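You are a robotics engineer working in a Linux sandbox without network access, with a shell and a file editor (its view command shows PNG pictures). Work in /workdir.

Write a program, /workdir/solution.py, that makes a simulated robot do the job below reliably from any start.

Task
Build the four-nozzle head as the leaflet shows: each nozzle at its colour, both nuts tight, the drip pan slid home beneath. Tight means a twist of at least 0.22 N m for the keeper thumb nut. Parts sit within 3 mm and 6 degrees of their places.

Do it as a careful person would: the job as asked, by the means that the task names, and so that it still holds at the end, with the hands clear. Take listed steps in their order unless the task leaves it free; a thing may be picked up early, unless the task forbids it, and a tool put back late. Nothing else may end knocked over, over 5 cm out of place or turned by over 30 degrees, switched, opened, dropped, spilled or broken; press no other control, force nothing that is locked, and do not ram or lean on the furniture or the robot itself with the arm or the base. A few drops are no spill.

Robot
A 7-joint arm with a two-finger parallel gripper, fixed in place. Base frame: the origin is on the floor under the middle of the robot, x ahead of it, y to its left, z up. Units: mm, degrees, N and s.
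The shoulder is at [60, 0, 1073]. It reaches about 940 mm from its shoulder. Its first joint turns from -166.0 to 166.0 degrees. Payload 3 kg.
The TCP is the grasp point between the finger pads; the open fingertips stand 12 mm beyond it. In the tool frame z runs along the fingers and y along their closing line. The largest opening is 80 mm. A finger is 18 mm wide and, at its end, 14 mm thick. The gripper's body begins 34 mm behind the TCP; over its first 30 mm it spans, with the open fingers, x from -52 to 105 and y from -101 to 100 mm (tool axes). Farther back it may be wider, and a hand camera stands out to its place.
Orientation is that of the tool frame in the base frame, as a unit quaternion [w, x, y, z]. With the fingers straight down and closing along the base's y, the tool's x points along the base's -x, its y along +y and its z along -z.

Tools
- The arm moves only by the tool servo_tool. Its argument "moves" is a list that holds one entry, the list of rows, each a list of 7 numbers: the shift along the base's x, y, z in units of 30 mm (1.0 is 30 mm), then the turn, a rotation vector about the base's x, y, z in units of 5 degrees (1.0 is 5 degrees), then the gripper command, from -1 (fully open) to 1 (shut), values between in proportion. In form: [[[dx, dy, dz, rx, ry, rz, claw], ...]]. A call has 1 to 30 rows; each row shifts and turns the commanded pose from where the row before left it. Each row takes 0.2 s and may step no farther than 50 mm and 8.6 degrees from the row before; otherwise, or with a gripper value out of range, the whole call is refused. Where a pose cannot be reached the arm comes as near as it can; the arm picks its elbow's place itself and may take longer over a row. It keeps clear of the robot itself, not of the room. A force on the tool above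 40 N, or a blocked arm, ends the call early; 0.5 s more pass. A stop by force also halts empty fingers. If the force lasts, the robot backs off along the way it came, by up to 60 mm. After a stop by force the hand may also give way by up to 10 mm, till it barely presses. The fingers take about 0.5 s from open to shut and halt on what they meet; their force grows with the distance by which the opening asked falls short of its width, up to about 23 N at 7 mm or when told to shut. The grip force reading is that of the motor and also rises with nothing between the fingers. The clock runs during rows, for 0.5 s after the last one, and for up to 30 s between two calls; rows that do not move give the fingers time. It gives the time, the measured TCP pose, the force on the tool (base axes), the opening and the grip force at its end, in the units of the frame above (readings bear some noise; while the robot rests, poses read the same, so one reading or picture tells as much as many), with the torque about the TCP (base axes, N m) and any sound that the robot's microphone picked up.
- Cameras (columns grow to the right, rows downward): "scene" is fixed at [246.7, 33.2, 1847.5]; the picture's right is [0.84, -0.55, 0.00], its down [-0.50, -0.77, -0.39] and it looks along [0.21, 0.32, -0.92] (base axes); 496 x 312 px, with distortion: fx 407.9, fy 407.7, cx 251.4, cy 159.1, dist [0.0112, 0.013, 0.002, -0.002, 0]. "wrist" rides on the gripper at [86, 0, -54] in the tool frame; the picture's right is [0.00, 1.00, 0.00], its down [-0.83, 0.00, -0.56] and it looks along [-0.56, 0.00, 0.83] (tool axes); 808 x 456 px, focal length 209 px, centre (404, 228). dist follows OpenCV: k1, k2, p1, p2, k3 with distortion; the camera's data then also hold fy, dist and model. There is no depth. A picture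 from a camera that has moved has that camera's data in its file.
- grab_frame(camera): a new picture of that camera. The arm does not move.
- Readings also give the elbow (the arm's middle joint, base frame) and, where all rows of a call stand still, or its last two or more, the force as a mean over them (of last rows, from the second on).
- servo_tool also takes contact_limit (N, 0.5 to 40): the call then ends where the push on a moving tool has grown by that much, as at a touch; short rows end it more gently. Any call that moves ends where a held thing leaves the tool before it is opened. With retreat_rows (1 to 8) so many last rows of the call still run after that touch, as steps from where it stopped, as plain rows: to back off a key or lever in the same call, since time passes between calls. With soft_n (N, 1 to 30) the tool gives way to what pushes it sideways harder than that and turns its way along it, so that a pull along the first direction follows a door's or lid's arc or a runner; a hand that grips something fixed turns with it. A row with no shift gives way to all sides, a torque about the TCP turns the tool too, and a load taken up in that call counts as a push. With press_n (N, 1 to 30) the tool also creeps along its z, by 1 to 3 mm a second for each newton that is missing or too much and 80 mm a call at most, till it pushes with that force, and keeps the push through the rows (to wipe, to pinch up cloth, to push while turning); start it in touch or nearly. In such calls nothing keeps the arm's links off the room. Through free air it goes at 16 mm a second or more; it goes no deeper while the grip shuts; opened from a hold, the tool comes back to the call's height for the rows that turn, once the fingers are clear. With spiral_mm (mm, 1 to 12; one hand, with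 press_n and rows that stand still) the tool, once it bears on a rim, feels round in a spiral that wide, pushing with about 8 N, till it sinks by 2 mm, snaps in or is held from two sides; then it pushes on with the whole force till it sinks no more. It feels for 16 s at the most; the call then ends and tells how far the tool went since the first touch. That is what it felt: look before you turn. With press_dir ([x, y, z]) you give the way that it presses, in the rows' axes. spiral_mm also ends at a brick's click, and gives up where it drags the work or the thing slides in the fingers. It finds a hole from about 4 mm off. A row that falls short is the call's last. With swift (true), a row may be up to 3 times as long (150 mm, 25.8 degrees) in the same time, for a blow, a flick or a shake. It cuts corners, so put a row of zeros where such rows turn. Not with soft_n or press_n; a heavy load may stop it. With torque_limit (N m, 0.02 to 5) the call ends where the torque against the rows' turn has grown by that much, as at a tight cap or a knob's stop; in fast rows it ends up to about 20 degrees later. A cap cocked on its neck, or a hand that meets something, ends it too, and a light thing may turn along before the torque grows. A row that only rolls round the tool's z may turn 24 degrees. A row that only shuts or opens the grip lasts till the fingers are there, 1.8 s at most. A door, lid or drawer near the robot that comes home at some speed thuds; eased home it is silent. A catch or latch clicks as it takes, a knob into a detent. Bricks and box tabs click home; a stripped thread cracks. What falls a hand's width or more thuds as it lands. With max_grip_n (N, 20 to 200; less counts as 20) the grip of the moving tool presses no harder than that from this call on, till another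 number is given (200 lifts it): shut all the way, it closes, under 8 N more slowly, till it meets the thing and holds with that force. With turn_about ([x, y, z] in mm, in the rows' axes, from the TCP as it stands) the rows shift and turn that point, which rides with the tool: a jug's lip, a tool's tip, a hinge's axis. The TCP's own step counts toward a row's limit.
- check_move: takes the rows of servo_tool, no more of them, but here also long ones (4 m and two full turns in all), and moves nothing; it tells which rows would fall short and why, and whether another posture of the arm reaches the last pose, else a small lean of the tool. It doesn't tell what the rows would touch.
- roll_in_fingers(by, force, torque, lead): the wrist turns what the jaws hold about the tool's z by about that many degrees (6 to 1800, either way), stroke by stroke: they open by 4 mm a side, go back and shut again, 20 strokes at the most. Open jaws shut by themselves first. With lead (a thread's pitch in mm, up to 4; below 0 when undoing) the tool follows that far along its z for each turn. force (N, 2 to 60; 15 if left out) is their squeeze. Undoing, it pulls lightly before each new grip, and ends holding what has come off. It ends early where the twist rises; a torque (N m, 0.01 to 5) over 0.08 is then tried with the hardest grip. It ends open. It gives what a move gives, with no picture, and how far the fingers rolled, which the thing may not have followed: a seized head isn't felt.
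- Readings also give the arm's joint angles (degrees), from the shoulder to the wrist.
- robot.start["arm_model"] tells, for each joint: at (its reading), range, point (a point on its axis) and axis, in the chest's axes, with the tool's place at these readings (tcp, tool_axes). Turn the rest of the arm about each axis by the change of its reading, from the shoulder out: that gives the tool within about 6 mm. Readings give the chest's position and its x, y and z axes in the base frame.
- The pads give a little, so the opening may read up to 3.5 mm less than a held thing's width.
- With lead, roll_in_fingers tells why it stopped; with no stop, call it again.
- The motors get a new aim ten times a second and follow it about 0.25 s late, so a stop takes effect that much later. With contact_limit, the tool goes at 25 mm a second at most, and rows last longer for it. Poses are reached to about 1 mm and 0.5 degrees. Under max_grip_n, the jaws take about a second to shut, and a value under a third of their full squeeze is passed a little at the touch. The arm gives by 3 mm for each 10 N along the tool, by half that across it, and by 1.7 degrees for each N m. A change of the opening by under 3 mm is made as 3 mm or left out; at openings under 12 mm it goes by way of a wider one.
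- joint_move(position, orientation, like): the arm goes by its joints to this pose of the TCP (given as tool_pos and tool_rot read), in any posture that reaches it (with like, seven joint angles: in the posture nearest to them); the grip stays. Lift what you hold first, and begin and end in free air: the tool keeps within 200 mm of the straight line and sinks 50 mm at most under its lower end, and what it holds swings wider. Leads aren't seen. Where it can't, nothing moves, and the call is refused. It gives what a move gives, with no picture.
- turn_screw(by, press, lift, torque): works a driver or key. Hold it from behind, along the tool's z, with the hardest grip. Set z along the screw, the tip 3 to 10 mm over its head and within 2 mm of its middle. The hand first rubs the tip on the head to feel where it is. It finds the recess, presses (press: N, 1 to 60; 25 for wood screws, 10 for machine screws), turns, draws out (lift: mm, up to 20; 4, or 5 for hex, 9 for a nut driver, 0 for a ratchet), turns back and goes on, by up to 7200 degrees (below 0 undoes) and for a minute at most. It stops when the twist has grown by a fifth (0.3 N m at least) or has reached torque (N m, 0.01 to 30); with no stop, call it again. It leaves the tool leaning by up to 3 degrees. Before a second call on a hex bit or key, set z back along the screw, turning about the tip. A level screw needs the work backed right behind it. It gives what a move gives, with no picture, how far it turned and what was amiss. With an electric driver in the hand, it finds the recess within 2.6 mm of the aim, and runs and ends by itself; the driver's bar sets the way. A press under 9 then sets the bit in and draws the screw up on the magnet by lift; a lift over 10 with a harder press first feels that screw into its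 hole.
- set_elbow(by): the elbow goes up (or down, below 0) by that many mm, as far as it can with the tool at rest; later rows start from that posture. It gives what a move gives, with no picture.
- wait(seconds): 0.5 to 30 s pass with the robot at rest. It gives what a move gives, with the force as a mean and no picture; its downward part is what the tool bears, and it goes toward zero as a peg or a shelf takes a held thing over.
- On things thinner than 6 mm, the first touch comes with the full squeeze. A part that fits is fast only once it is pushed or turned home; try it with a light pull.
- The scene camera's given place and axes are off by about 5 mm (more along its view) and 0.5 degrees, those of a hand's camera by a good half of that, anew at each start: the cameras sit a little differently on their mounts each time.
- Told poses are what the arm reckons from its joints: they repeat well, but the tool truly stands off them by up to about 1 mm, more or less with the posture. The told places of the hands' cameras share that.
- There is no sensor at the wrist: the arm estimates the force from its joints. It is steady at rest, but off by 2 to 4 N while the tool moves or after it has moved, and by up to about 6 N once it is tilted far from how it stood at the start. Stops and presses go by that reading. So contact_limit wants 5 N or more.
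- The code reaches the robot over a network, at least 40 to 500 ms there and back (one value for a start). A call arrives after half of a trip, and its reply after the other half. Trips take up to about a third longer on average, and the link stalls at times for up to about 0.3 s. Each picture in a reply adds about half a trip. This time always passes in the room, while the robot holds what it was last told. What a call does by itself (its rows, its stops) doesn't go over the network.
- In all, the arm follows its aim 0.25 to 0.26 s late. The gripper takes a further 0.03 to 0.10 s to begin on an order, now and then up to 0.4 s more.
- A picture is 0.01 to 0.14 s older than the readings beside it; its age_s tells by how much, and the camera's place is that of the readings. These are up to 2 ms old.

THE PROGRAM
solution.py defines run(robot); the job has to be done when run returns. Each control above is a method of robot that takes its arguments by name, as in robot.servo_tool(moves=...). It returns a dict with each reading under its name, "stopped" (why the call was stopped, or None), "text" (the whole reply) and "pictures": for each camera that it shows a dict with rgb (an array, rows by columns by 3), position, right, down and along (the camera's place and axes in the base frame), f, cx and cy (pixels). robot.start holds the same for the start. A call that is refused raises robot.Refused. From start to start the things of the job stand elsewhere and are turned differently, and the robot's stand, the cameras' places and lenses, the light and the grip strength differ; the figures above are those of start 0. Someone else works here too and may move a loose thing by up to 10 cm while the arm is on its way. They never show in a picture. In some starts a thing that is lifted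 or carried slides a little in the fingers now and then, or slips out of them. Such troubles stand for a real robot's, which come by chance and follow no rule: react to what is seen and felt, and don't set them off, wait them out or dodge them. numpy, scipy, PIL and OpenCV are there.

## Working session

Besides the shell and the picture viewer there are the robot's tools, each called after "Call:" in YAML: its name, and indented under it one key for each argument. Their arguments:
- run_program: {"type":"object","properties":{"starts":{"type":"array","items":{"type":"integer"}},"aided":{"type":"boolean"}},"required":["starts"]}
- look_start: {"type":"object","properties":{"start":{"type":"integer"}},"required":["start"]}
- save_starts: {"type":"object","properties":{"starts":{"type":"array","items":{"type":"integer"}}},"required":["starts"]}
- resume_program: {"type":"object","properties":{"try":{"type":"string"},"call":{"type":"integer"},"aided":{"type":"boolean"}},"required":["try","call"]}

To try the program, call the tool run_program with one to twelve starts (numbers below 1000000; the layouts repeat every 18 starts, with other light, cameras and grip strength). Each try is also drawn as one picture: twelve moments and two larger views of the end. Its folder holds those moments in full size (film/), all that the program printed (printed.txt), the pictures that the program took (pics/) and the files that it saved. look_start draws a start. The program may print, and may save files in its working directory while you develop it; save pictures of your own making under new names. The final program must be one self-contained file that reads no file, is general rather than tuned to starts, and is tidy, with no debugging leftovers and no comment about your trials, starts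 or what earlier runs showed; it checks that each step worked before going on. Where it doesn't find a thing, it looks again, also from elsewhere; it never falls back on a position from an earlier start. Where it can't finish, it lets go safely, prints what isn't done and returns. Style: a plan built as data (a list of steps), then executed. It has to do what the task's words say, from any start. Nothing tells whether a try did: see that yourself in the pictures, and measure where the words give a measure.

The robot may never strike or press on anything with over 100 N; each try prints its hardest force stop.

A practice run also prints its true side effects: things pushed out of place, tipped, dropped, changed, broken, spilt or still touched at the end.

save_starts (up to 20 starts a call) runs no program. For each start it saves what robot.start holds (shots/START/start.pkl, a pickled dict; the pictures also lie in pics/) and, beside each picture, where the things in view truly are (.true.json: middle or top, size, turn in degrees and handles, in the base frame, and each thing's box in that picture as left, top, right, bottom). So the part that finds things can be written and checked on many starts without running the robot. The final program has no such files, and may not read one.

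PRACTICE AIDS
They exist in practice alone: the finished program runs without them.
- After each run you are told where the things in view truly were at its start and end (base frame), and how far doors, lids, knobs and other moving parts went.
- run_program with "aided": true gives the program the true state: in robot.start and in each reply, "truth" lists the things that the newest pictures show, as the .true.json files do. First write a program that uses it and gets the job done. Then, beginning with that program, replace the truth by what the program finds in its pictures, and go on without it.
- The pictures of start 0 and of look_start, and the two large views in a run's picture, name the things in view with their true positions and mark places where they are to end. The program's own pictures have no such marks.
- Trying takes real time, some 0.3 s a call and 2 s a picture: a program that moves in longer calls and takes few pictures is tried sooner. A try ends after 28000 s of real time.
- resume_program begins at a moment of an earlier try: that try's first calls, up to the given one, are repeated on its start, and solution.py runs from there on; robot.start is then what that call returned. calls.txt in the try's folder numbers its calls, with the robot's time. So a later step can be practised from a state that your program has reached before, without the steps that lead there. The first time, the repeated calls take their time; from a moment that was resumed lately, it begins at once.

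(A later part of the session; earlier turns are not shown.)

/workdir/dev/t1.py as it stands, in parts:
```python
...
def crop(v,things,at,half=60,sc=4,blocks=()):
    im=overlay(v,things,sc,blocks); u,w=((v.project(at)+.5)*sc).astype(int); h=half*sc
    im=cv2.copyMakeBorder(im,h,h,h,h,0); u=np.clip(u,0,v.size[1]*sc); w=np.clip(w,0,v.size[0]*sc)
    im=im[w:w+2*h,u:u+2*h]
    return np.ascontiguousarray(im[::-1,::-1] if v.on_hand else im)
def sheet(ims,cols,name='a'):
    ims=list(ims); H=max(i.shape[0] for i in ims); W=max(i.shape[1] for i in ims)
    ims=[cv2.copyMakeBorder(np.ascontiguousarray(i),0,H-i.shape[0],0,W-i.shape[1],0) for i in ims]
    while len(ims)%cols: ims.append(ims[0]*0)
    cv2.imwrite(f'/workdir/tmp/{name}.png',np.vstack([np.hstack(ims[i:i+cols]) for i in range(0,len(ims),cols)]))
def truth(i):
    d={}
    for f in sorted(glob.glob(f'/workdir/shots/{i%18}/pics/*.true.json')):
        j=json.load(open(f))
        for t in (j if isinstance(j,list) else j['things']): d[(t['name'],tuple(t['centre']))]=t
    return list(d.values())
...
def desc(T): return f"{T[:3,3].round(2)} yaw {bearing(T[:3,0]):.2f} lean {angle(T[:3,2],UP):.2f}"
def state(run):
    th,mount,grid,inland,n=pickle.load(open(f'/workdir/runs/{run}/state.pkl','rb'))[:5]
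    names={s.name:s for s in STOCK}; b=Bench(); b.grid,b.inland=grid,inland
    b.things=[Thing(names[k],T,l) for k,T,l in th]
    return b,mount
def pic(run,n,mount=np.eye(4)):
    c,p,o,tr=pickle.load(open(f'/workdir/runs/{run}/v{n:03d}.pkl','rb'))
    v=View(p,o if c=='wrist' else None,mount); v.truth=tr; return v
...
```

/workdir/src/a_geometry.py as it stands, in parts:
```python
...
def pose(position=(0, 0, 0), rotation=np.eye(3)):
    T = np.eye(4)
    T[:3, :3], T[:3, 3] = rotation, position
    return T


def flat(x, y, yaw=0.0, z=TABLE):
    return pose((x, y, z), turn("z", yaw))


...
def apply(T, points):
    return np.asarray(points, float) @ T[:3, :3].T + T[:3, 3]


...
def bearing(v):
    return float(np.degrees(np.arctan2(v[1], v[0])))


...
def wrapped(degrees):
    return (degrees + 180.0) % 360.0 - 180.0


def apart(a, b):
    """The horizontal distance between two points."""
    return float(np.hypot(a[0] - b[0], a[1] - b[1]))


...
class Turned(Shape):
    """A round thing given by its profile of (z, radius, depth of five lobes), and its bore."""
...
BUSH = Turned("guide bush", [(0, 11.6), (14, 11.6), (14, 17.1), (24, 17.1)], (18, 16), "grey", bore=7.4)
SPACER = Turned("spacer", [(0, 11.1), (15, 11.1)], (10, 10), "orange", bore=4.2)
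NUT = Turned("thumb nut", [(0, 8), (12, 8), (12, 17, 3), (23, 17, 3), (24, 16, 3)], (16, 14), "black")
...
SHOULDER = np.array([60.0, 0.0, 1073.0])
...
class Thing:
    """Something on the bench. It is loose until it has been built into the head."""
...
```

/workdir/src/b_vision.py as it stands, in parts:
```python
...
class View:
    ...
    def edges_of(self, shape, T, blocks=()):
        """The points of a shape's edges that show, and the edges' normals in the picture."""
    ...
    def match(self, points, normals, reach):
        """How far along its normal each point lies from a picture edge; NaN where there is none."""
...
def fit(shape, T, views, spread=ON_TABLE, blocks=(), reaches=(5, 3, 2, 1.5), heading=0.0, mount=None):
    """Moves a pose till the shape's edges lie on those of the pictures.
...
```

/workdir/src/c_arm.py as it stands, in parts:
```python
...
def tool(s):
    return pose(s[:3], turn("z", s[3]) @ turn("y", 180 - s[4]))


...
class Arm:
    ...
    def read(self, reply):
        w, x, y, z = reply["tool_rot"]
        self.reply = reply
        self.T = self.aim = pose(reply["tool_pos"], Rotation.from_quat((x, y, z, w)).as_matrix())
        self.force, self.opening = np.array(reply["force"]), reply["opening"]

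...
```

```bash
cd /workdir; cat src/d_bench.py src/e_plan.py
```

```text
# ---------------------------------------------------------------- the bench

STOCK = {FRAME: 1, PAN: 1, KEEPER: 1, CADDY: 1, LEAFLET: 1, **{n: 1 for n in NOZZLES.values()},
         BUSH: 4, SPACER: 2, NUT: 2}
WRIST = Shape("wrist", [post(62, (-62, 62))])


class Bench:
    """What stands where, as last seen."""

    def __init__(self):
        self.things, self.grid, self.inland = [], None, None

    def all(self, shape):
        return [thing for thing in self.things if thing.shape is shape]

    def loose(self, shape):
        return [thing for thing in self.all(shape) if thing.loose]

    def others(self, *things):
        return [thing for thing in self.things if thing not in things]

    def blocks(self, *but):
        return [block for thing in self.others(*but) for block in thing.blocks]

    def outline(self, views):
        """Maps the table top, as each cell's distance from its edge."""
        points = np.vstack([view.on_level(np.argwhere(cv2.erode(
            np.uint8(view.colours["mat"] & view.open), np.ones((9, 9))))[::7, ::-1], TABLE) for view in views])
        points = points[np.linalg.norm(points - SHOULDER, axis=1) < 1400]
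        if len(points) < 200:
            raise Trouble("the bench's mat is not in sight")
        middle = (points.min(0) + points.max(0)) / 2
        self.grid = grid_about(middle, 780)
        top = np.zeros(self.grid.shape[:2], np.uint8)
        cv2.fillConvexPoly(top, cv2.convexHull(np.int32((points - self.grid[0, 0])[:, :2] / CELL)), 1)
        self.inland = CELL * (cv2.distanceTransform(top, cv2.DIST_L2, 3) - cv2.distanceTransform(1 - top, cv2.DIST_L2, 3))

    def from_edge(self, points):
        cells = np.clip(np.int32(np.round((points - self.grid[0, 0])[..., :2] / CELL)), 0, len(self.grid) - 1)
        return self.inland[cells[..., 1], cells[..., 0]]

    def take_stock(self, views, shapes=STOCK):
        """Looks in the pictures for whatever is not accounted for."""
        for shape in shapes:
            if shape in NOZZLES.values():
                self.find_in_caddy(shape, views)
            wanted = STOCK[shape] - len(self.all(shape))
            if wanted:
                self.find(shape, wanted, views)

    def find(self, shape, wanted, views):
        usable = [view.open & ~view.silhouette(self.things, 2) for view in views]
        yaws = [0] if isinstance(shape, Turned) else np.arange(0, 360 if shape in (FRAME, PAN) else 180, 5)
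        if shape is LEAFLET and self.all(FRAME):
            yaws = bearing(self.all(FRAME)[0].T[:3, 0]) + np.arange(-40, 41, 4)
        found = []
        for score, T in search(shape.plan, views, usable, self.grid, self.inland > -20, yaws, wanted + 3):
            if score > 0.3 and (shape is LEAFLET or apart(T[:3, 3], SHOULDER) < 960):
                result = fit(shape, T, views, blocks=self.blocks(), reaches=(8, 5, 3, 2))
                found.append((score + 0.4 * result.support, result.T))
                note("found", shape.name, round(score, 2), round(result.support, 2), result.T)
        for worth, T in sorted(found, key=lambda entry: -entry[0]):
            thing = Thing(shape, T, shape not in (FRAME, LEAFLET))
            if (worth > 0.65 and len(self.all(shape)) < STOCK[shape]
                    and all(apart(thing.middle, twin.middle) > 20 for twin in self.loose(shape))):
                self.things.append(thing)

    def find_in_caddy(self, shape, views):
        for caddy, x in itertools.product(self.all(CADDY), SLOTS):
            T = caddy.T @ pose((x, 0, CADDY_TOP))
            cap = apply(T, [(0, 0, z) for z in (46, 49, 52)])
            votes = np.concatenate([view.sample(np.float32(view.colours[shape.colour]), view.project(cap)[None])[0]
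                                    [view.shows(cap)] for view in views])
            if not self.all(shape) and len(votes) and votes.mean() > 0.4:
                self.things.append(Thing(shape, T))

    def gap(self, shape, T, but=()):
        """The least distance between a shape at this pose and the things on the bench, up to FAR."""
        least = FAR
        for thing in self.others(*but):
            to_shape = inverse(T) @ thing.T
            spans = np.linalg.norm(shape.high - shape.low) + np.linalg.norm(thing.shape.high - thing.shape.low)
            if np.linalg.norm(apply(to_shape, thing.shape.middle) - shape.middle) < spans / 2 + FAR:
                least = min(least, shape.gap(apply(to_shape, thing.shape.skin)),
                            thing.shape.gap(apply(inverse(to_shape), shape.skin)))
        return least

    def clearance(self, s, opening, but=()):
        """How far the hand at this stance is from everything; far below zero if out of reach."""
        T = tool(s)
        wrist, room = wrist_of(s)
        if room < 0:
            return -FAR
        hand = hand_shape(round(opening))
        return min(self.gap(hand, T, but), self.gap(WRIST, pose(wrist), but),
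                   apply(T, hand.skin)[:, 2].min() - TABLE)


# ---------------------------------------------------------------- choosing grasps and ways

# point: where the pads meet the part. floor: the height on it that the fingertips keep above while
# it is built in. tilts: the fingers' leans that suit building it in.
Grip = namedtuple("Grip", "point width floor tilts")
GRIPS = {PAN: Grip((0, -42, 14), 12, 4, (8, 16)), BUSH: Grip((0, 0, 20), 34, 15.5, (-16, 16)),
         SPACER: Grip((0, 0, 10), 22, 2, (-16, 16)), KEEPER: Grip((0, 0, 7), 36, 3.5, (-3, 3)),
         NUT: Grip((0, 0, 18), 33, 7, (-2, 2)),
         **{nozzle: Grip((0, 0, 43), 19, 31, (-50, 40)) for nozzle in NOZZLES.values()}}
TILTS = (0, 8, -8, 15, -15, 22, -22, 28, -28, 34, -34, -40, -45, -50)
HEADINGS = np.arange(0, 360, 15)
HOVER, SLACK = 42.0, 16.0
Carry = namedtuple("Carry", "grasp goal heading")


def lean_of(T, heading):
    """How far the top of a pose's z axis leans towards the heading."""
    return bearing((T[2, 2], T[:3, 2] @ towards(heading)))


def release_for(in_hand, goal, heading):
    """The stance at this heading that puts the held part's origin and axis where the goal has them."""
    s = stance(goal[:3, 3], heading, wrapped(bearing(-in_hand[[2, 0], 2]) - lean_of(goal, heading)))
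    return moved(s, goal[:3, 3] - (tool(s) @ in_hand)[:3, 3])


def heading_for(in_hand, goal):
    """The heading that turns a held bar or pan as the goal has it."""
    return bearing(goal[:3, :3] @ in_hand[1, :3]) - 90


def tip_room(s):
    """The height of the fingertips' lowest corner."""
    return s[2] - FINGERTIP * np.cos(np.radians(s[4])) - 9 * abs(np.sin(np.radians(s[4])))


def headings_at(part):
    """The headings from which the fingers can close on a part as it lies."""
    if not isinstance(part.shape, Turned):
        first = bearing(part.T[:3, 1 if part.shape is PAN else 0])
    elif abs(part.T[2, 2]) < 0.97:
        first = bearing(part.T[:3, 2])
    else:
        return HEADINGS + bearing(part.middle - SHOULDER)
    return [first, first + 180]


class Planner:
    """Chooses stances and ways that keep clear of the bench's things and of the arm's limits."""

    def __init__(self, bench):
        self.bench = bench

    def worth(self, s, opening, rise, target, but=()):
        """How good a stance is to go down to from so far above, with the target in sight."""
        room = min(wrist_of(moved(s, h * UP))[1] for h in (0, rise))
        gaps = []
        for h in np.r_[0:rise:14, rise]:
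            gaps.append(self.bench.clearance(moved(s, h * UP), opening, but))
            if gaps[-1] < 1:
                return -np.inf
        eye = (tool(moved(s, 20 * UP)) @ CAMERA)[:3, 3]
        near = [thing for thing in self.bench.things if apart(thing.middle, target) < 12 or thing in but]
        hidden = any(block.hides(target[None], eye, 2)[0] for block in self.bench.blocks(*near)
                     if block.distance(target) > 8)
        turned = abs(s[3] - bearing(s[:3] - SHOULDER))
        return min(*gaps[1:], 9) + 4 * min(room, 1) - turned / 50 - abs(s[4]) / 8 - 8 * hidden

    def carry(self, part, places, rise, final):
        """The best grasp of a part for one of the places, each a goal pose and a heading or None."""
        grip, best, best_worth = GRIPS[part.shape], None, -np.inf
        opening = grip.width + SLACK
        alongs = (0, 15, -15, 30, -30, 45, -45) if part.shape is KEEPER and not final else (0,)
        for along, tilt in itertools.product(alongs, TILTS):
            point, picks = apply(part.T, np.add(grip.point, (along, 0, 0))), []
            for heading in headings_at(part):
                s = stance(point, heading, tilt)
                in_hand = inverse(tool(s)) @ part.T
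                ends = [(release_for(in_hand, goal, heading_for(in_hand, goal) if h is None else h), goal)
                        for goal, h in places]
                low, high = grip.tilts if final else (-52, 40)
                ends = [(end, goal) for end, goal in ends if low - 0.5 <= end[4] <= high + 0.5]
                if ends:
                    end, goal = ends[0]
                    floors = (apply(part.T, part.shape.skin)[:, 2].min() + 2,
                              goal[2, 3] + grip.floor if final else TABLE + 2)
                    back = max(0, *((f - tip_room(e)) / np.cos(np.radians(e[4])) for f, e in zip(floors, (s, end))))
                    s = moved(s, -back * tool(s)[:3, 2])
                    if back < 11:
                        picks.append((self.worth(s, opening, HOVER, point) - abs(along) / 10, s, ends))
            for worth, s, ends in sorted(picks, key=lambda pick: -pick[0])[:2]:
                in_hand = inverse(tool(s)) @ part.T
                for rank, (end, goal) in enumerate(ends):
                    if worth + 13 - rank / 8 <= best_worth or worth == -np.inf:
                        break
                    end = release_for(in_hand, goal, end[3])
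                    total = worth - rank / 8 + self.worth(moved(end, 4 * UP), grip.width + 10, rise, goal[:3, 3] + 5 * UP, [part])
                    if total > best_worth:
                        best, best_worth = Carry(s, goal, end[3]), total
            if best_worth > 22 - abs(tilt) / 3 - abs(along) / 5:
                break
        note("carry", part.shape.name, final, best_worth, best and best.grasp, best and best.heading)
        return best

    def clear(self, path, opening, part, in_hand):
        """Whether the hand and what it holds can follow the path; the ends may be tighter."""
        stances = [s for a, b in itertools.pairwise(path) for s in between(a, b, 18, 9)]
        for s in stances[len(stances) // 2:] + stances[:len(stances) // 2]:
            out = min(apart(s, end) + 2 * np.abs(s[3:] - end[3:]).sum() for end in (path[0], path[-1]))
            margin = min(0.5 + out / 3, 12)
            if self.bench.clearance(s, opening, [part]) < margin:
                return False
            if part and out > 1:
                T = tool(s) @ in_hand
                if min(self.bench.gap(part.shape, T, [part]), apply(T, part.shape.skin)[:, 2].min() - TABLE) < margin:
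                    return False
        return True

    def way(self, start, end, opening, part=None, in_hand=None):
        """The lowest clear way between two stances: up or down, across, and up or down again."""
        middle = (start + end) / 2
        middle[:2] = (SHOULDER + 560 * towards(bearing(middle[:3] - SHOULDER)))[:2]
        via_start, via_end = np.r_[middle[:3], start[3:]], np.r_[middle[:3], end[3:]]
        for z in np.r_[min(start[2], end[2]):1240:20]:
            for across in ([start, end], [start, np.r_[middle[:4], 0], end], [start, via_start, via_end, end]):
                path = [start, *(np.r_[s[:2], z, s[3:]] for s in across), end]
                if self.clear(path, opening, part, in_hand):
                    return path[1:]
        raise Trouble("there is no clear way for the hand")
```

```bash
cd /workdir; cat src/f_job.py; cat dev/harness.py dev/e11.py dev/e14.py dev/t1.py dev/lg.sh
```

```text
# ---------------------------------------------------------------- handling the parts

OVERVIEW = 1100.0


def around(radius, azimuth, z):
    """A point at this distance and bearing from the shoulder."""
    return (SHOULDER + radius * towards(azimuth)) * (1, 1, 0) + z * UP


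class Hands:
    """Finds, fetches and sets down the parts."""

    def __init__(self, robot):
        self.arm, self.bench = Arm(robot), Bench()
        self.planner = Planner(self.bench)
        self.part, self.in_hand = None, None

    @property
    def frame(self):
        return self.bench.all(FRAME)[0]

    def travel(self, s):
        self.arm.move(*self.planner.way(self.arm.stance, s, self.arm.opening, self.part, self.in_hand))

    def views_from(self, stances):
        views = []
        for s in stances:
            if self.bench.clearance(s, 80) > 15:
                self.travel(s)
                views.append(self.arm.look())
        return views

    def overviews(self):
        """Stances from which the bench is seen from the front and from above to both sides."""
        azimuth = bearing(self.frame.middle - SHOULDER)
        radius = min(apart(self.frame.middle, SHOULDER) + 40, 670)
        return [stance(around(radius, azimuth + side * 8, OVERVIEW - 10), azimuth + side * 70, -15) for side in (-1, 1)]

    def survey(self, scene):
        """Finds everything on the bench, and how the hand camera sits on its mount."""
        arm, bench = self.arm, self.bench
        mat = scene.on_level(np.argwhere(scene.colours["mat"])[::7, ::-1], TABLE) - SHOULDER
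        middle = bearing(unit(mat[np.hypot(mat[:, 0], mat[:, 1]) < 850]).sum(0))
        arm.move(np.r_[arm.stance[:2], OVERVIEW, arm.stance[3:]])
        views = []
        for offsets in ((18, -18), (-55, 55)):
            if not bench.things:
                views += self.views_from(stance(around(450, middle + a, OVERVIEW), middle + a, -8) for a in offsets)
                bench.outline(views)
                bench.take_stock(views, [FRAME])
        if not bench.things:
            raise Trouble("the frame is not in sight")
        views += self.views_from(self.overviews())
        bench.things.clear()
        bench.take_stock(views)
        frame = self.frame
        facing = bearing(frame.T[:3, 1])
        close = self.views_from(stance(apply(frame.T, at), facing + turned, tilt) for at, turned, tilt in (
            ((60, 0, 200), 70, -10), ((0, 10, 180), 0, 0), ((-60, 0, 200), -70, -10), ((0, 20, 250), 0, -25)))
        result = fit(FRAME, frame.T, views + close, (10, 10, 1, 0, 0, 5), bench.blocks(frame),
                     (10, 6, 4, 3, 2, 1.5, 1.5), mount=arm.mount)
        note("frame", result.T, result.support, arm.mount[:3, 3])
        if result.support < 0.55:
            raise Trouble("the frame is not seen clearly")
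        frame.T = result.T
        bench.things[:] = [frame]
        bench.take_stock(views)
        for t in bench.things: note(t.shape.name, t.T)
        return close

    def settle(self, s):
        """Goes to a stance slowly, and makes up for what the arm still stands off it."""
        self.arm.move(s, step=8)
        error = s[:3] - self.arm.T[:3, 3]
        note("settle", error)
        if 0.35 < np.linalg.norm(error) < 2.5:
            self.arm.aim = shifted(self.arm.aim, -error)
            self.arm.move(s, step=8)
            note("settled", s[:3] - self.arm.T[:3, 3])

    def refit(self, part, views, spread, reaches=(8, 5, 3, 2, 1.5)):
        result = fit(part.shape, part.T, views, spread, self.bench.blocks(part), reaches)
        note("refit", part.shape.name, result.T, result.support, result.count, "by", result.T[:3, 3] - part.T[:3, 3])
        return result

    def pick(self, part, grasp):
        """Takes a part, aiming the grasp anew from each closer look."""
        arm, grip = self.arm, GRIPS[part.shape]
        round_part = isinstance(part.shape, Turned)
        spin = 30 if part.shape is NUT or not round_part else 0
        arm.claw = grip.width + SLACK + 14
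        self.travel(moved(grasp, HOVER * UP))
        views = [arm.look()]
        result = self.refit(part, views, (10, 10, 0.5, 0, 0, spin))
        if round_part:
            grasp = moved(grasp, result.T[:3, 3] - part.T[:3, 3])
        else:
            grasp = stance_of(result.T @ inverse(part.T) @ tool(grasp))
        part.T = result.T
        arm.claw = grip.width + SLACK
        arm.move(moved(grasp, (HOVER - 6) * UP), moved(grasp, 8 * UP), step=15)
        self.settle(grasp)
        views.append(arm.look())
        part.T = self.refit(part, views, (2, 2, 1, 0, 0, spin / 5), (3, 2, 1.5)).T
        arm.grip(0)
        note("gripped", arm.opening, (inverse(views[-1].tool) @ part.T)[:3, 3], arm.T[:3, 3] - views[-1].tool[:3, 3])
        self.part, self.in_hand = part, inverse(views[-1].tool) @ part.T
        self.in_hand[1, 3] = 0




# ================================================================ development harness
import pickle, time
np.set_printoptions(suppress=True, precision=2, linewidth=170)
LOG = open("log.txt", "w")
def note(*items):
    def show(x):
        if isinstance(x, np.ndarray) and x.shape == (4, 4):
            return f"{x[:3,3].round(2)} yaw {bearing(x[:3,0]):.2f} lean {angle(x[:3,2],UP):.2f}"
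        if isinstance(x, (float, np.floating)): return f"{x:.2f}"
        return str(x)
    print(*map(show, items), file=LOG, flush=True)
class Spy:
    def __init__(self, robot):
        self.robot, self.start, self.Refused, self.n, self.pics, self.opening = robot, robot.start, robot.Refused, 0, 0, robot.start["opening"]
        self.truth = None
    def __getattr__(self, name):
        def call(**kw):
            self.n += 1
            try:
                r = getattr(self.robot, name)(**kw)
            except self.robot.Refused as e:
                note(f"  #{self.n} {name} REFUSED", e); raise
            self.truth = r.get("truth", self.truth)
            if name == "grab_frame":
                pic = r["pictures"][kw["camera"]]
                pickle.dump((kw["camera"], pic, self.opening, r.get("truth")), open(f"v{self.n:03d}.pkl", "wb"))
                note(f"  #{self.n} picture", kw["camera"])
            elif name != "check_move":
                self.opening = r["opening"]
                known = ('t','tool_pos','tool_rot','force','wrist_torque','opening','grip_force','joint angles','elbow','chest position','chest axes',"joints allow a turn about the tool's z of",'truth')
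                extra = [l for l in r["text"].split("\n") if l.split(":")[0] not in known and not l.startswith("mean f")]
                opts = {k: v for k, v in kw.items() if k != "moves"}
                note(f"  #{self.n}", name if name != "servo_tool" else f"{len(kw['moves'][0])}r", opts or "", "t", r["t"], r["tool_pos"], "F", r["force"], "o", r["opening"], r["grip_force"], "j", np.round(r["joint angles"]).astype(int)[[2,3,4,5,6]], *extra)
            return r
        return call
def tr(robot, name, p):
    c = [t for t in robot.truth or [] if name in t['name']]
    if c:
        t = min(c, key=lambda t: apart(t['centre'], p)); note('TRUTH', t['name'], t['centre'], t['tilt'], t['yaw'])
def save_state(H, name):
    pickle.dump(([(t.shape.name, t.T, t.loose) for t in H.bench.things], H.arm.mount, H.bench.grid, H.bench.inland, H.arm.robot.n), open(name + '.pkl', 'wb'))
def load_state(H, path):
    th, mount, H.bench.grid, H.bench.inland, n = pickle.load(open('/workdir/runs/' + path + '.pkl', 'rb'))[:5]
    names = {s.name: s for s in STOCK}
    H.bench.things = [Thing(names[k], T, l) for k, T, l in th]; H.arm.mount = mount; H.arm.claw = H.arm.opening
def put(robot,H,part,goal,entry,hs,places=None):
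    arm=H.arm; face=bearing(H.frame.T[:3,1]); sh=part.shape; rise=entry+12
    G=H.frame.T@goal
    c=H.planner.carry(part,places or [(G,face+h) for h in sorted(wrapped(HEADINGS),key=abs)],rise,True)
    H.pick(part,c.grasp)
    v=arm.look(); part.T=v.tool@H.in_hand; H.refit(part,[v],(1,1,0.1,0,0,0),(3,2,1.5))
    arm.move(moved(arm.stance,(85 if sh in NOZZLES.values() else 20)*UP),step=15)
    s=release_for(H.in_hand,c.goal,c.heading)
    H.travel(moved(s,rise*UP))
    v=arm.look(); part.T=v.tool@H.in_hand
    r=fit(sh,part.T,[v],(1,.5,2,0,2,0),(),(4,3,2,1.5),heading=s[3]); note('inhand',(inverse(v.tool)@r.T)[:3,3],H.in_hand[:3,3],angle(r.T[:3,2],UP),r.support,r.count)
    f=H.refit(H.frame,[v],(2,2,1,0,0,0.3),(3,2,1.5)); G=f.T@inverse(H.frame.T)@c.goal
    s=release_for(H.in_hand,G,c.heading); note('release',s)
    H.settle(moved(s,(entry+3)*UP))
    for h in hs:
        arm.move(moved(s,h*UP),step=4); note('h',h,arm.T[:3,3]-s[:3],arm.force)
        if arm.force[2]>14: break
    v=arm.look()
    arm.move(np.r_[arm.stance[:2],arm.T[2,3],arm.stance[3:]],step=3)
    arm.grip(GRIPS[sh].width+10); H.part=None; part.T=G; part.loose=False
    arm.move(moved(arm.stance,40*UP),step=15); v=arm.look(); tr(robot,sh.name.split()[0],G[:3,3]); H.refit(part,[v],(1,1,3,0,0,0))
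def run(robot):
    robot=Spy(robot); H=Hands(robot); arm=H.arm; bench=H.bench
    load_state(H,'012_start1/state')
    for b,x in zip(bench.all(BUSH),HOLES): b.T=H.frame.T@pose((x,0,96)); b.loose=False
    for col,x in (('green',30),('yellow',-90),('blue',90),('red',-30)):
        put(robot,H,bench.all(NOZZLES[col])[0],pose((x,0,120)),72,(66,55,45,35,20,8,3,0,-2))
    save_state(H,'noz')
    for x in STUDS:
        put(robot,H,bench.loose(SPACER)[0],pose((x,0,110)),35,(33,31,28,20,8,3,0,-2))
    save_state(H,'spacer')
    G=H.frame.T@pose((0,0,125))
    put(robot,H,bench.loose(KEEPER)[0],pose((0,0,125)),51,(48,44,35,23,19,17,14,8,3,0,-2),[(G,None),(G@flat(0,0,180,0),None)])
    arm.move(moved(arm.stance,20*UP))
    save_state(H,'keeper')
def run(robot):
    robot=Spy(robot); H=Hands(robot); arm=H.arm; bench=H.bench
    load_state(H,'016_start1/nut')
    for k in range(6):
        r=robot.roll_in_fingers(by=360 if k<2 else 1080,force=15,torque=0.35,lead=1.25); arm.read(r); note(r['wrist_torque'],r['stopped'],r['tool_rot'],[k for k in r.keys()] if k==0 else '')
        arm.look(); tr(robot,'nut',arm.T[:3,3])
import pickle,json,time,glob,os
MODS=sorted(glob.glob('/workdir/src/*.py'))
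exec(''.join(open(m).read() for m in MODS))
np.set_printoptions(suppress=True,precision=2,linewidth=170)
PAL=dict(mat=(60,110,60),grey=(200,200,200),black=(120,0,120),orange=(0,128,255),red=(0,0,255),yellow=(0,255,255),green=(0,255,0),blue=(255,0,0))
def classes(v):
    im=np.zeros(v.size+(3,),np.uint8)
    for k,c in PAL.items(): im[v.colours[k]]=c
    im[~v.open]//=3
    return im
def overlay(v,things,sc=1,blocks=()):
    im=cv2.resize(np.clip(v.image[:,:,::-1]*1.3,0,255).astype(np.uint8),None,fx=sc,fy=sc,interpolation=cv2.INTER_CUBIC)
    for t in things:
        X,n=v.edges_of(t.shape,t.T,blocks)
        for u,w in (v.project(X)+.5)*sc-.5: cv2.circle(im,(int(round(u)),int(round(w))),1 if sc>2.5 else 0,(0,0,255),-1)
    return im
def crop(v,things,at,half=60,sc=4,blocks=()):
    im=overlay(v,things,sc,blocks); u,w=((v.project(at)+.5)*sc).astype(int); h=half*sc
    im=cv2.copyMakeBorder(im,h,h,h,h,0); u=np.clip(u,0,v.size[1]*sc); w=np.clip(w,0,v.size[0]*sc)
    im=im[w:w+2*h,u:u+2*h]
    return np.ascontiguousarray(im[::-1,::-1] if v.on_hand else im)
def sheet(ims,cols,name='a'):
    ims=list(ims); H=max(i.shape[0] for i in ims); W=max(i.shape[1] for i in ims)
    ims=[cv2.copyMakeBorder(np.ascontiguousarray(i),0,H-i.shape[0],0,W-i.shape[1],0) for i in ims]
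    while len(ims)%cols: ims.append(ims[0]*0)
    cv2.imwrite(f'/workdir/tmp/{name}.png',np.vstack([np.hstack(ims[i:i+cols]) for i in range(0,len(ims),cols)]))
def truth(i):
    d={}
    for f in sorted(glob.glob(f'/workdir/shots/{i%18}/pics/*.true.json')):
        j=json.load(open(f))
        for t in (j if isinstance(j,list) else j['things']): d[(t['name'],tuple(t['centre']))]=t
    return list(d.values())
def ov(i):
    return [View(p,o if c=='wrist' else None) for c,p,o in pickle.load(open(f'/workdir/runs/010_start{i}/ov.pkl','rb'))]
def desc(T): return f"{T[:3,3].round(2)} yaw {bearing(T[:3,0]):.2f} lean {angle(T[:3,2],UP):.2f}"
def state(run):
    th,mount,grid,inland,n=pickle.load(open(f'/workdir/runs/{run}/state.pkl','rb'))[:5]
    names={s.name:s for s in STOCK}; b=Bench(); b.grid,b.inland=grid,inland
    b.things=[Thing(names[k],T,l) for k,T,l in th]
    return b,mount
def pic(run,n,mount=np.eye(4)):
    c,p,o,tr=pickle.load(open(f'/workdir/runs/{run}/v{n:03d}.pkl','rb'))
    v=View(p,o if c=='wrist' else None,mount); v.truth=tr; return v
def note(*a): pass
grep -v "^  #" $1 | grep -v "^settle" | cut -c1-150 | awk '!/^h /{print} /^h /{printf "%s; ", $0}' | sed 's/  */ /g' | cut -c1-600
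```

View /workdir/start0/pics/000_scene.png

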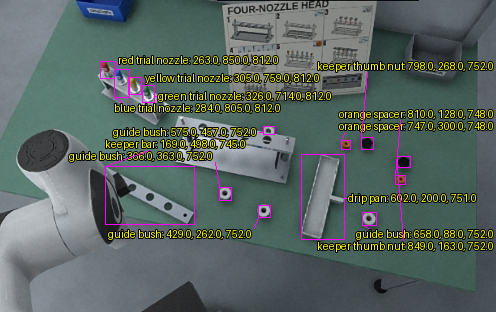

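```bash
cd /workdir; ls runs runs/016_start1 | head -80; cat > tmp/q.py <<'E'
exec(open('dev/t1.py').read())
for i in range(18):
    T=truth(i)
    s=''
    seen=set()
    for t in T:
        c=t['centre']; r=apart(c,SHOULDER); az=bearing(np.array(c)-SHOULDER)
        nm=t['name'].split()[0][:6]
        if 'nozzle' in t['name'] and 'caddy' not in t['name']: continue
        s+=f"{nm}:{r:.0f}@{az:.0f}"+(f"/{wrapped(t['yaw']-az):.0f}" if any(k in t['name'] for k in('pan','keeper bar','caddy','frame')) else '')+' '
    print(i,s)
print(truth(1)[0])
E
python tmp/q.py
```

```text
runs:
002_start1
003_start0
004_start0
005_start0
006_start0
007_start0
007_start1
007_start12
007_start3
007_start4
007_start9
008_start0
009_start1
010_start0
010_start1
010_start10
010_start12
010_start7
011_start0
011_start1
011_start7
012_start1
013_start1
014_start1
015_start1
016_start1
017_start1

runs/016_start1:
calls.txt
film
film.png
keeper.pkl
log.txt
nut.pkl
pics
printed.txt
solution.py
v002.pkl
v006.pkl
v008.pkl
v011.pkl
v025.pkl
v029.pkl
v032.pkl
v036.pkl
v038.pkl
v041.pkl
v051.pkl
v055.pkl
0 drip:578@20/20 guide:604@8 guide:475@50 guide:453@35 guide:689@42 keeper:510@78/-138 orange:750@24 orange:761@10 keeper:785@20 keeper:806@12 
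1 drip:407@-34/-39 guide:737@-18 guide:661@-31 guide:626@-5 guide:553@-27 keeper:418@34/-127 orange:366@5 orange:362@-7 keeper:683@-13 keeper:674@-37 
2 drip:426@12/-50 guide:631@45 guide:776@29 guide:637@-3 guide:798@9 keeper:735@86/48 orange:597@19 orange:567@24 keeper:558@13 keeper:759@22 nozzle:589@85/-133 
3 drip:511@3/-39 guide:332@33 guide:391@43 guide:455@25 guide:566@25 keeper:412@76/39 orange:646@51 orange:323@44 keeper:661@27 keeper:612@9 
4 drip:398@-45/-44 guide:301@6 guide:299@-16 guide:601@-24 guide:542@-20 keeper:455@48/30 orange:342@-23 orange:575@9 keeper:564@-32 keeper:670@-41 leafle:753@-5 
5 drip:541@13/31 guide:727@35 guide:671@7 guide:785@25 guide:523@-4 keeper:455@78/47 orange:635@54 orange:617@32 keeper:762@8 keeper:569@4 
6 drip:628@8/132 guide:475@37 guide:777@11 guide:726@34 guide:718@21 keeper:502@75/-131 orange:722@60 orange:500@26 keeper:855@24 keeper:867@17 
7 drip:542@-35/-46 guide:822@-27 guide:431@13 guide:666@-22 guide:721@-4 keeper:876@38/139 orange:466@-4 orange:475@7 keeper:798@-21 keeper:744@-31 nozzle:588@34/-145 
8 drip:473@-6/-87 guide:745@-4 guide:609@-14 guide:767@2 guide:620@-33 keeper:526@36/-122 orange:565@-24 orange:778@14 keeper:715@-12 keeper:817@-22 nozzle:665@31/-157 
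9 drip:517@-28/-66 guide:758@2 guide:438@-1 guide:667@-19 guide:753@-32 keeper:566@23/-146 orange:607@-21 orange:732@-43 keeper:767@-16 keeper:748@-26 
10 drip:482@27/105 guide:473@60 guide:678@39 guide:827@21 guide:587@33 keeper:635@91/36 orange:499@53 orange:700@28 keeper:765@33 keeper:599@24 
11 drip:423@-43/-53 guide:558@17 guide:587@-12 guide:594@-1 guide:649@-39 keeper:396@45/-146 orange:559@-31 orange:281@1 keeper:514@-35 keeper:713@-27 
12 drip:495@3/128 guide:659@19 guide:396@29 guide:623@29 guide:527@26 keeper:459@84/31 orange:642@53 orange:336@53 keeper:533@17 keeper:663@3 nozzle:647@77/-135 
13 drip:436@17/-62 guide:584@14 guide:590@33 guide:431@46 guide:768@39 keeper:628@91/35 orange:686@57 orange:701@47 keeper:759@32 keeper:762@22 
14 drip:520@5/-75 guide:349@39 guide:719@31 guide:392@21 guide:675@13 keeper:446@78/-122 orange:620@21 orange:648@34 keeper:790@27 keeper:771@8 
15 drip:363@-83/-48 guide:355@-34 guide:530@-65 guide:671@-54 guide:740@-68 keeper:518@5/28 orange:615@-87 orange:426@-67 keeper:718@-63 keeper:611@-69 nozzle:657@-8/-150 
16 drip:414@12/-30 guide:391@45 guide:356@61 guide:597@33 guide:639@8 keeper:670@96/41 orange:592@13 orange:628@51 keeper:514@30 keeper:605@25 nozzle:686@82/-125 
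17 drip:478@24/118 guide:731@40 guide:482@62 guide:673@32 guide:594@33 keeper:562@84/-124 orange:692@13 orange:593@8 keeper:850@32 keeper:774@25 nozzle:718@80/-143 
{'name': 'drip pan', 'centre': [398.0, -227.0, 751.0], 'size': [240.0, 92.0, 22.0], 'yaw': -73.0, 'tilt': 0, 'foot_top_z': [740.0, 762.0], 'box': [337, 102, 466, 172]}
```

```bash
cd /workdir; cat > tmp/q.py <<'E'
exec(open('dev/t1.py').read())
b,m=state('012_start1')
ims=[]
def tru(v,name,p):
    c=[t for t in v.truth if name in t['name']]; return min(c,key=lambda t:apart(t['centre'],p))
for run,ns,sh,nm in (('016_start1',(32,36),NUT,'nut'),('012_start1',(19,23),BUSH,'bush'),('013_start1',(109,113),SPACER,'spacer')):
    vs=[pic(run,n,m) for n in ns]
    t=tru(vs[-1],nm,vs[-1].tool[:3,3]); 
    best=max((fit(sh,flat(*t['centre'][:2],y),vs,(5,5,1,0,0,30 if sh is NUT else 0)) for y in (0,24,48)),key=lambda r:r.support)
    print(t['centre'],t['yaw'],t['size'],desc(best.T),best.support)
    for v in vs: ims.append(crop(v,[Thing(sh,best.T)],apply(best.T,sh.middle),50,4))
sheet(ims,3)
E
python tmp/q.py; cat runs/017_start1/log.txt | cut -c1-330
```

```text
[598.0, -406.0, 752.0] 170.0 [34.0, 34.0, 24.0] [ 598.76 -405.4   739.31] yaw 10.07 lean 0.00 0.6268656716417911
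[683.0, -56.0, 752.0] -130.0 [34.0, 34.0, 24.0] [683.74 -54.78 739.49] yaw 0.00 lean 0.00 0.6646341463414634
[419.0, -44.0, 748.0] 89.0 [22.0, 22.0, 15.0] [419.2  -44.   740.04] yaw 24.00 lean 0.00 0.8486842105263158
  #1 roll_in_fingers {'by': 360, 'force': 15, 'torque': 0.35, 'lead': 1.25} t 487.40 [559.9, -45.0, 899.5] F [0.3, -0.7, -0.3] o 51.00 0.00 j [ -8 137   1  35  25] fingers rolled: 360.0 strokes: 3
[0.14, 0.0, -0.11] None [0.001, 0.262, 0.965, -0.006] ['stopped', 'text', 't', 'tool_pos', 'tool_rot', 'force', 'mean force', 'wrist_torque', 'opening', 'grip_force', 'joint angles', 'elbow', 'chest position', 'chest axes', 'fingers rolled', 'strokes', 'truth', 'pictures']
  #2 picture wrist
TRUTH keeper thumb nut [560.0, -45.0, 894.0] 0 177.00
  #3 roll_in_fingers {'by': 360, 'force': 15, 'torque': 0.35, 'lead': 1.25} t 517.10 [560.1, -45.1, 898.2] F [0.1, -1.0, 1.8] o 51.00 0.10 j [ -7 137   0  35  26] fingers rolled: 360.0 strokes: 3
[0.16, 0.02, -0.01] None [0.0, 0.262, 0.965, -0.012] 
  #4 picture wrist
TRUTH keeper thumb nut [560.0, -45.0, 892.0] 0 177.00
  #5 roll_in_fingers {'by': 1080, 'force': 15, 'torque': 0.35, 'lead': 1.25} t 584.00 [560.0, -45.0, 895.8] F [0.1, -0.3, -0.4] o 51.00 0.10 j [-12 137   1  35  96] fingers rolled: 970.0 strokes: 6
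[-0.03, 0.02, -0.14] None [0.006, 0.772, 0.636, -0.011] 
  #6 picture wrist
TRUTH keeper thumb nut [560.0, -45.0, 889.0] 0 -73.00
  #7 roll_in_fingers {'by': 1080, 'force': 15, 'torque': 0.35, 'lead': 1.25} t 649.40 [560.4, -45.4, 895.5] F [0.2, -1.8, 1.3] o 76.20 0.10 j [ -6 137  -1  34  37] fingers rolled: 492.0 strokes: 6 stopped: the twist at the wrist rose to the torque asked for
[0.13, -0.04, -0.03] the twist at the wrist rose to the torque asked for [0.003, 0.351, 0.936, -0.011] 
  #8 picture wrist
TRUTH keeper thumb nut [560.0, -45.0, 887.0] 0 156.00
  #9 roll_in_fingers {'by': 1080, 'force': 15, 'torque': 0.35, 'lead': 1.25} t 664.70 [560.2, -45.4, 895.5] F [0.2, 0.0, 0.7] o 51.20 0.10 j [ -7 137   0  34  48] fingers rolled: 2.0 strokes: 2 stopped: the twist at the wrist rose to the torque asked for
[-0.01, -0.03, -0.04] the twist at the wrist rose to the torque asked for [0.006, 0.441, 0.897, -0.01] 
  #10 picture wrist
TRUTH keeper thumb nut [560.0, -45.0, 887.0] 0 157.00
  #11 roll_in_fingers {'by': 1080, 'force': 15, 'torque': 0.35, 'lead': 1.25} t 678.00 [560.2, -45.4, 895.6] F [1.4, 0.0, 0.5] o 51.20 0.10 j [ -8 137   0  34  51] fingers rolled: 1.0 strokes: 2 stopped: the twist at the wrist rose to the torque asked for
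[0.05, 0.14, -0.05] the twist at the wrist rose to the torque asked for [0.006, 0.469, 0.883, -0.008] 
  #12 picture wrist
TRUTH keeper thumb nut [560.0, -45.0, 887.0] 0 155.00
```

View /workdir/tmp/a.png

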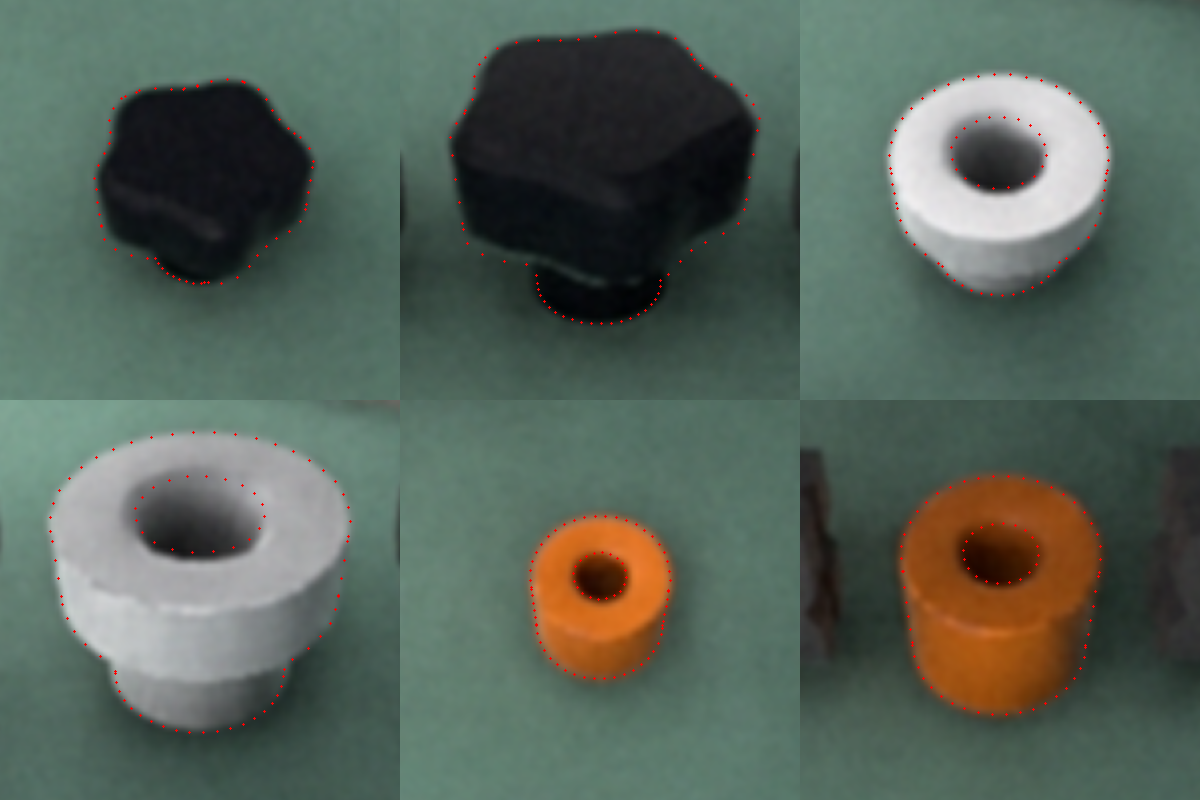

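```bash
cd /workdir; ls runs/012_start1/*.pkl | xargs -n1 basename | tr '\n' ' '; cat > tmp/q.py <<'E'
exec(open('dev/t1.py').read())
b,m=state('012_start1')
def tru(v,name,p):
    c=[t for t in v.truth if name in t['name']]; return min(c,key=lambda t:apart(t['centre'],p))
def cost(sh,sets,spin):
    tot=[];sup=[]
    for e in sets:
        r=fit(sh,e[1],e[0],(5,5,0.3,0,0,spin),reaches=(2,1.5,1.5)); e[1]=pose((*r.T[:2,3],740),r.T[:3,:3])
        for v in e[0]:
            p,n=v.edges_of(sh,r.T); x=v.match(p,n,1.5); x=np.where(np.isfinite(x),x,2); tot.append(np.mean(np.minimum(x**2,1.2)))
        sup.append(r.support)
    return np.mean(tot),np.mean(sup)
def tune(make,p,run,pairs,nm,spin):
    sets=[]
    for ns in pairs:
        vs=[pic(run,n,m) for n in ns]; t=tru(vs[-1],nm,vs[-1].tool[:3,3])
        best=max((fit(make(p),flat(*t['centre'][:2],y),vs,(5,5,1,0,0,spin)) for y in (0,24,48)),key=lambda r:r.support)
        sets.append([vs,best.T])
    p=np.array(p,float); c=cost(make(p),sets,spin); print(p,c)
    for step in (0.8,0.4,0.4,0.2,0.2):
        for i in range(len(p)):
            for d in (step,-step):
                q=p.copy(); q[i]+=d; cq=cost(make(q),sets,spin)
                if cq[0]<c[0]-1e-3: p,c=q,cq; break
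    print(p,c,[desc(e[1]) for e in sets])
tune(lambda p:Turned('n',[(0,p[0]),(p[1],p[0]),(p[1],p[2],p[3]),(p[4],p[2],p[3]),(24,p[5],p[3])],(16,14),'black'),[8,12,17,3,23,16],'016_start1',[(32,36)],'nut',30)
tune(lambda p:Turned('n',[(0,p[0]),(3,p[1]),(p[2],p[1]),(p[2],p[3]),(24,p[3])],(16,14),'grey',bore=p[4]),[11.6,11.6,14,17.1,7.4],'012_start1',[(19,23)],'bush',0)
tune(lambda p:Turned('n',[(0,p[0]),(15,p[0])],(16,14),'grey',bore=p[1]),[11.1,4.2],'013_start1',[(109,113)],'spacer',0)
E
python tmp/q.py
```

```text
state.pkl v003.pkl v005.pkl v007.pkl v009.pkl v011.pkl v013.pkl v015.pkl v017.pkl v019.pkl v023.pkl v025.pkl v028.pkl v038.pkl v042.pkl v044.pkl v048.pkl v050.pkl v053.pkl v064.pkl v068.pkl v070.pkl v074.pkl v076.pkl v079.pkl v090.pkl v094.pkl v096.pkl v100.pkl v102.pkl v105.pkl v116.pkl v120.pkl [ 8. 12. 17.  3. 23. 16.] (np.float64(0.44853859174290805), np.float64(0.6343283582089553))
[ 8.2 13.  16.2  2.8 23.6 15.6] (np.float64(0.24932302718420313), np.float64(0.8450704225352113)) ['[ 598.17 -405.19  740.  ] yaw 7.75 lean 0.00']
[11.6 11.6 14.  17.1  7.4] (np.float64(0.4148277068487159), np.float64(0.6411764705882353))
[10.6 12.4 14.8 17.1  7.4] (np.float64(0.2949151417250854), np.float64(0.7797619047619048)) ['[683.   -55.12 740.  ] yaw 0.00 lean 0.00']
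[11.1  4.2] (np.float64(0.19919634621995808), np.float64(0.8486842105263158))
[11.1  4.4] (np.float64(0.16107699658096927), np.float64(0.9144736842105263)) ['[419.22 -44.   740.  ] yaw 24.00 lean 0.00']
```

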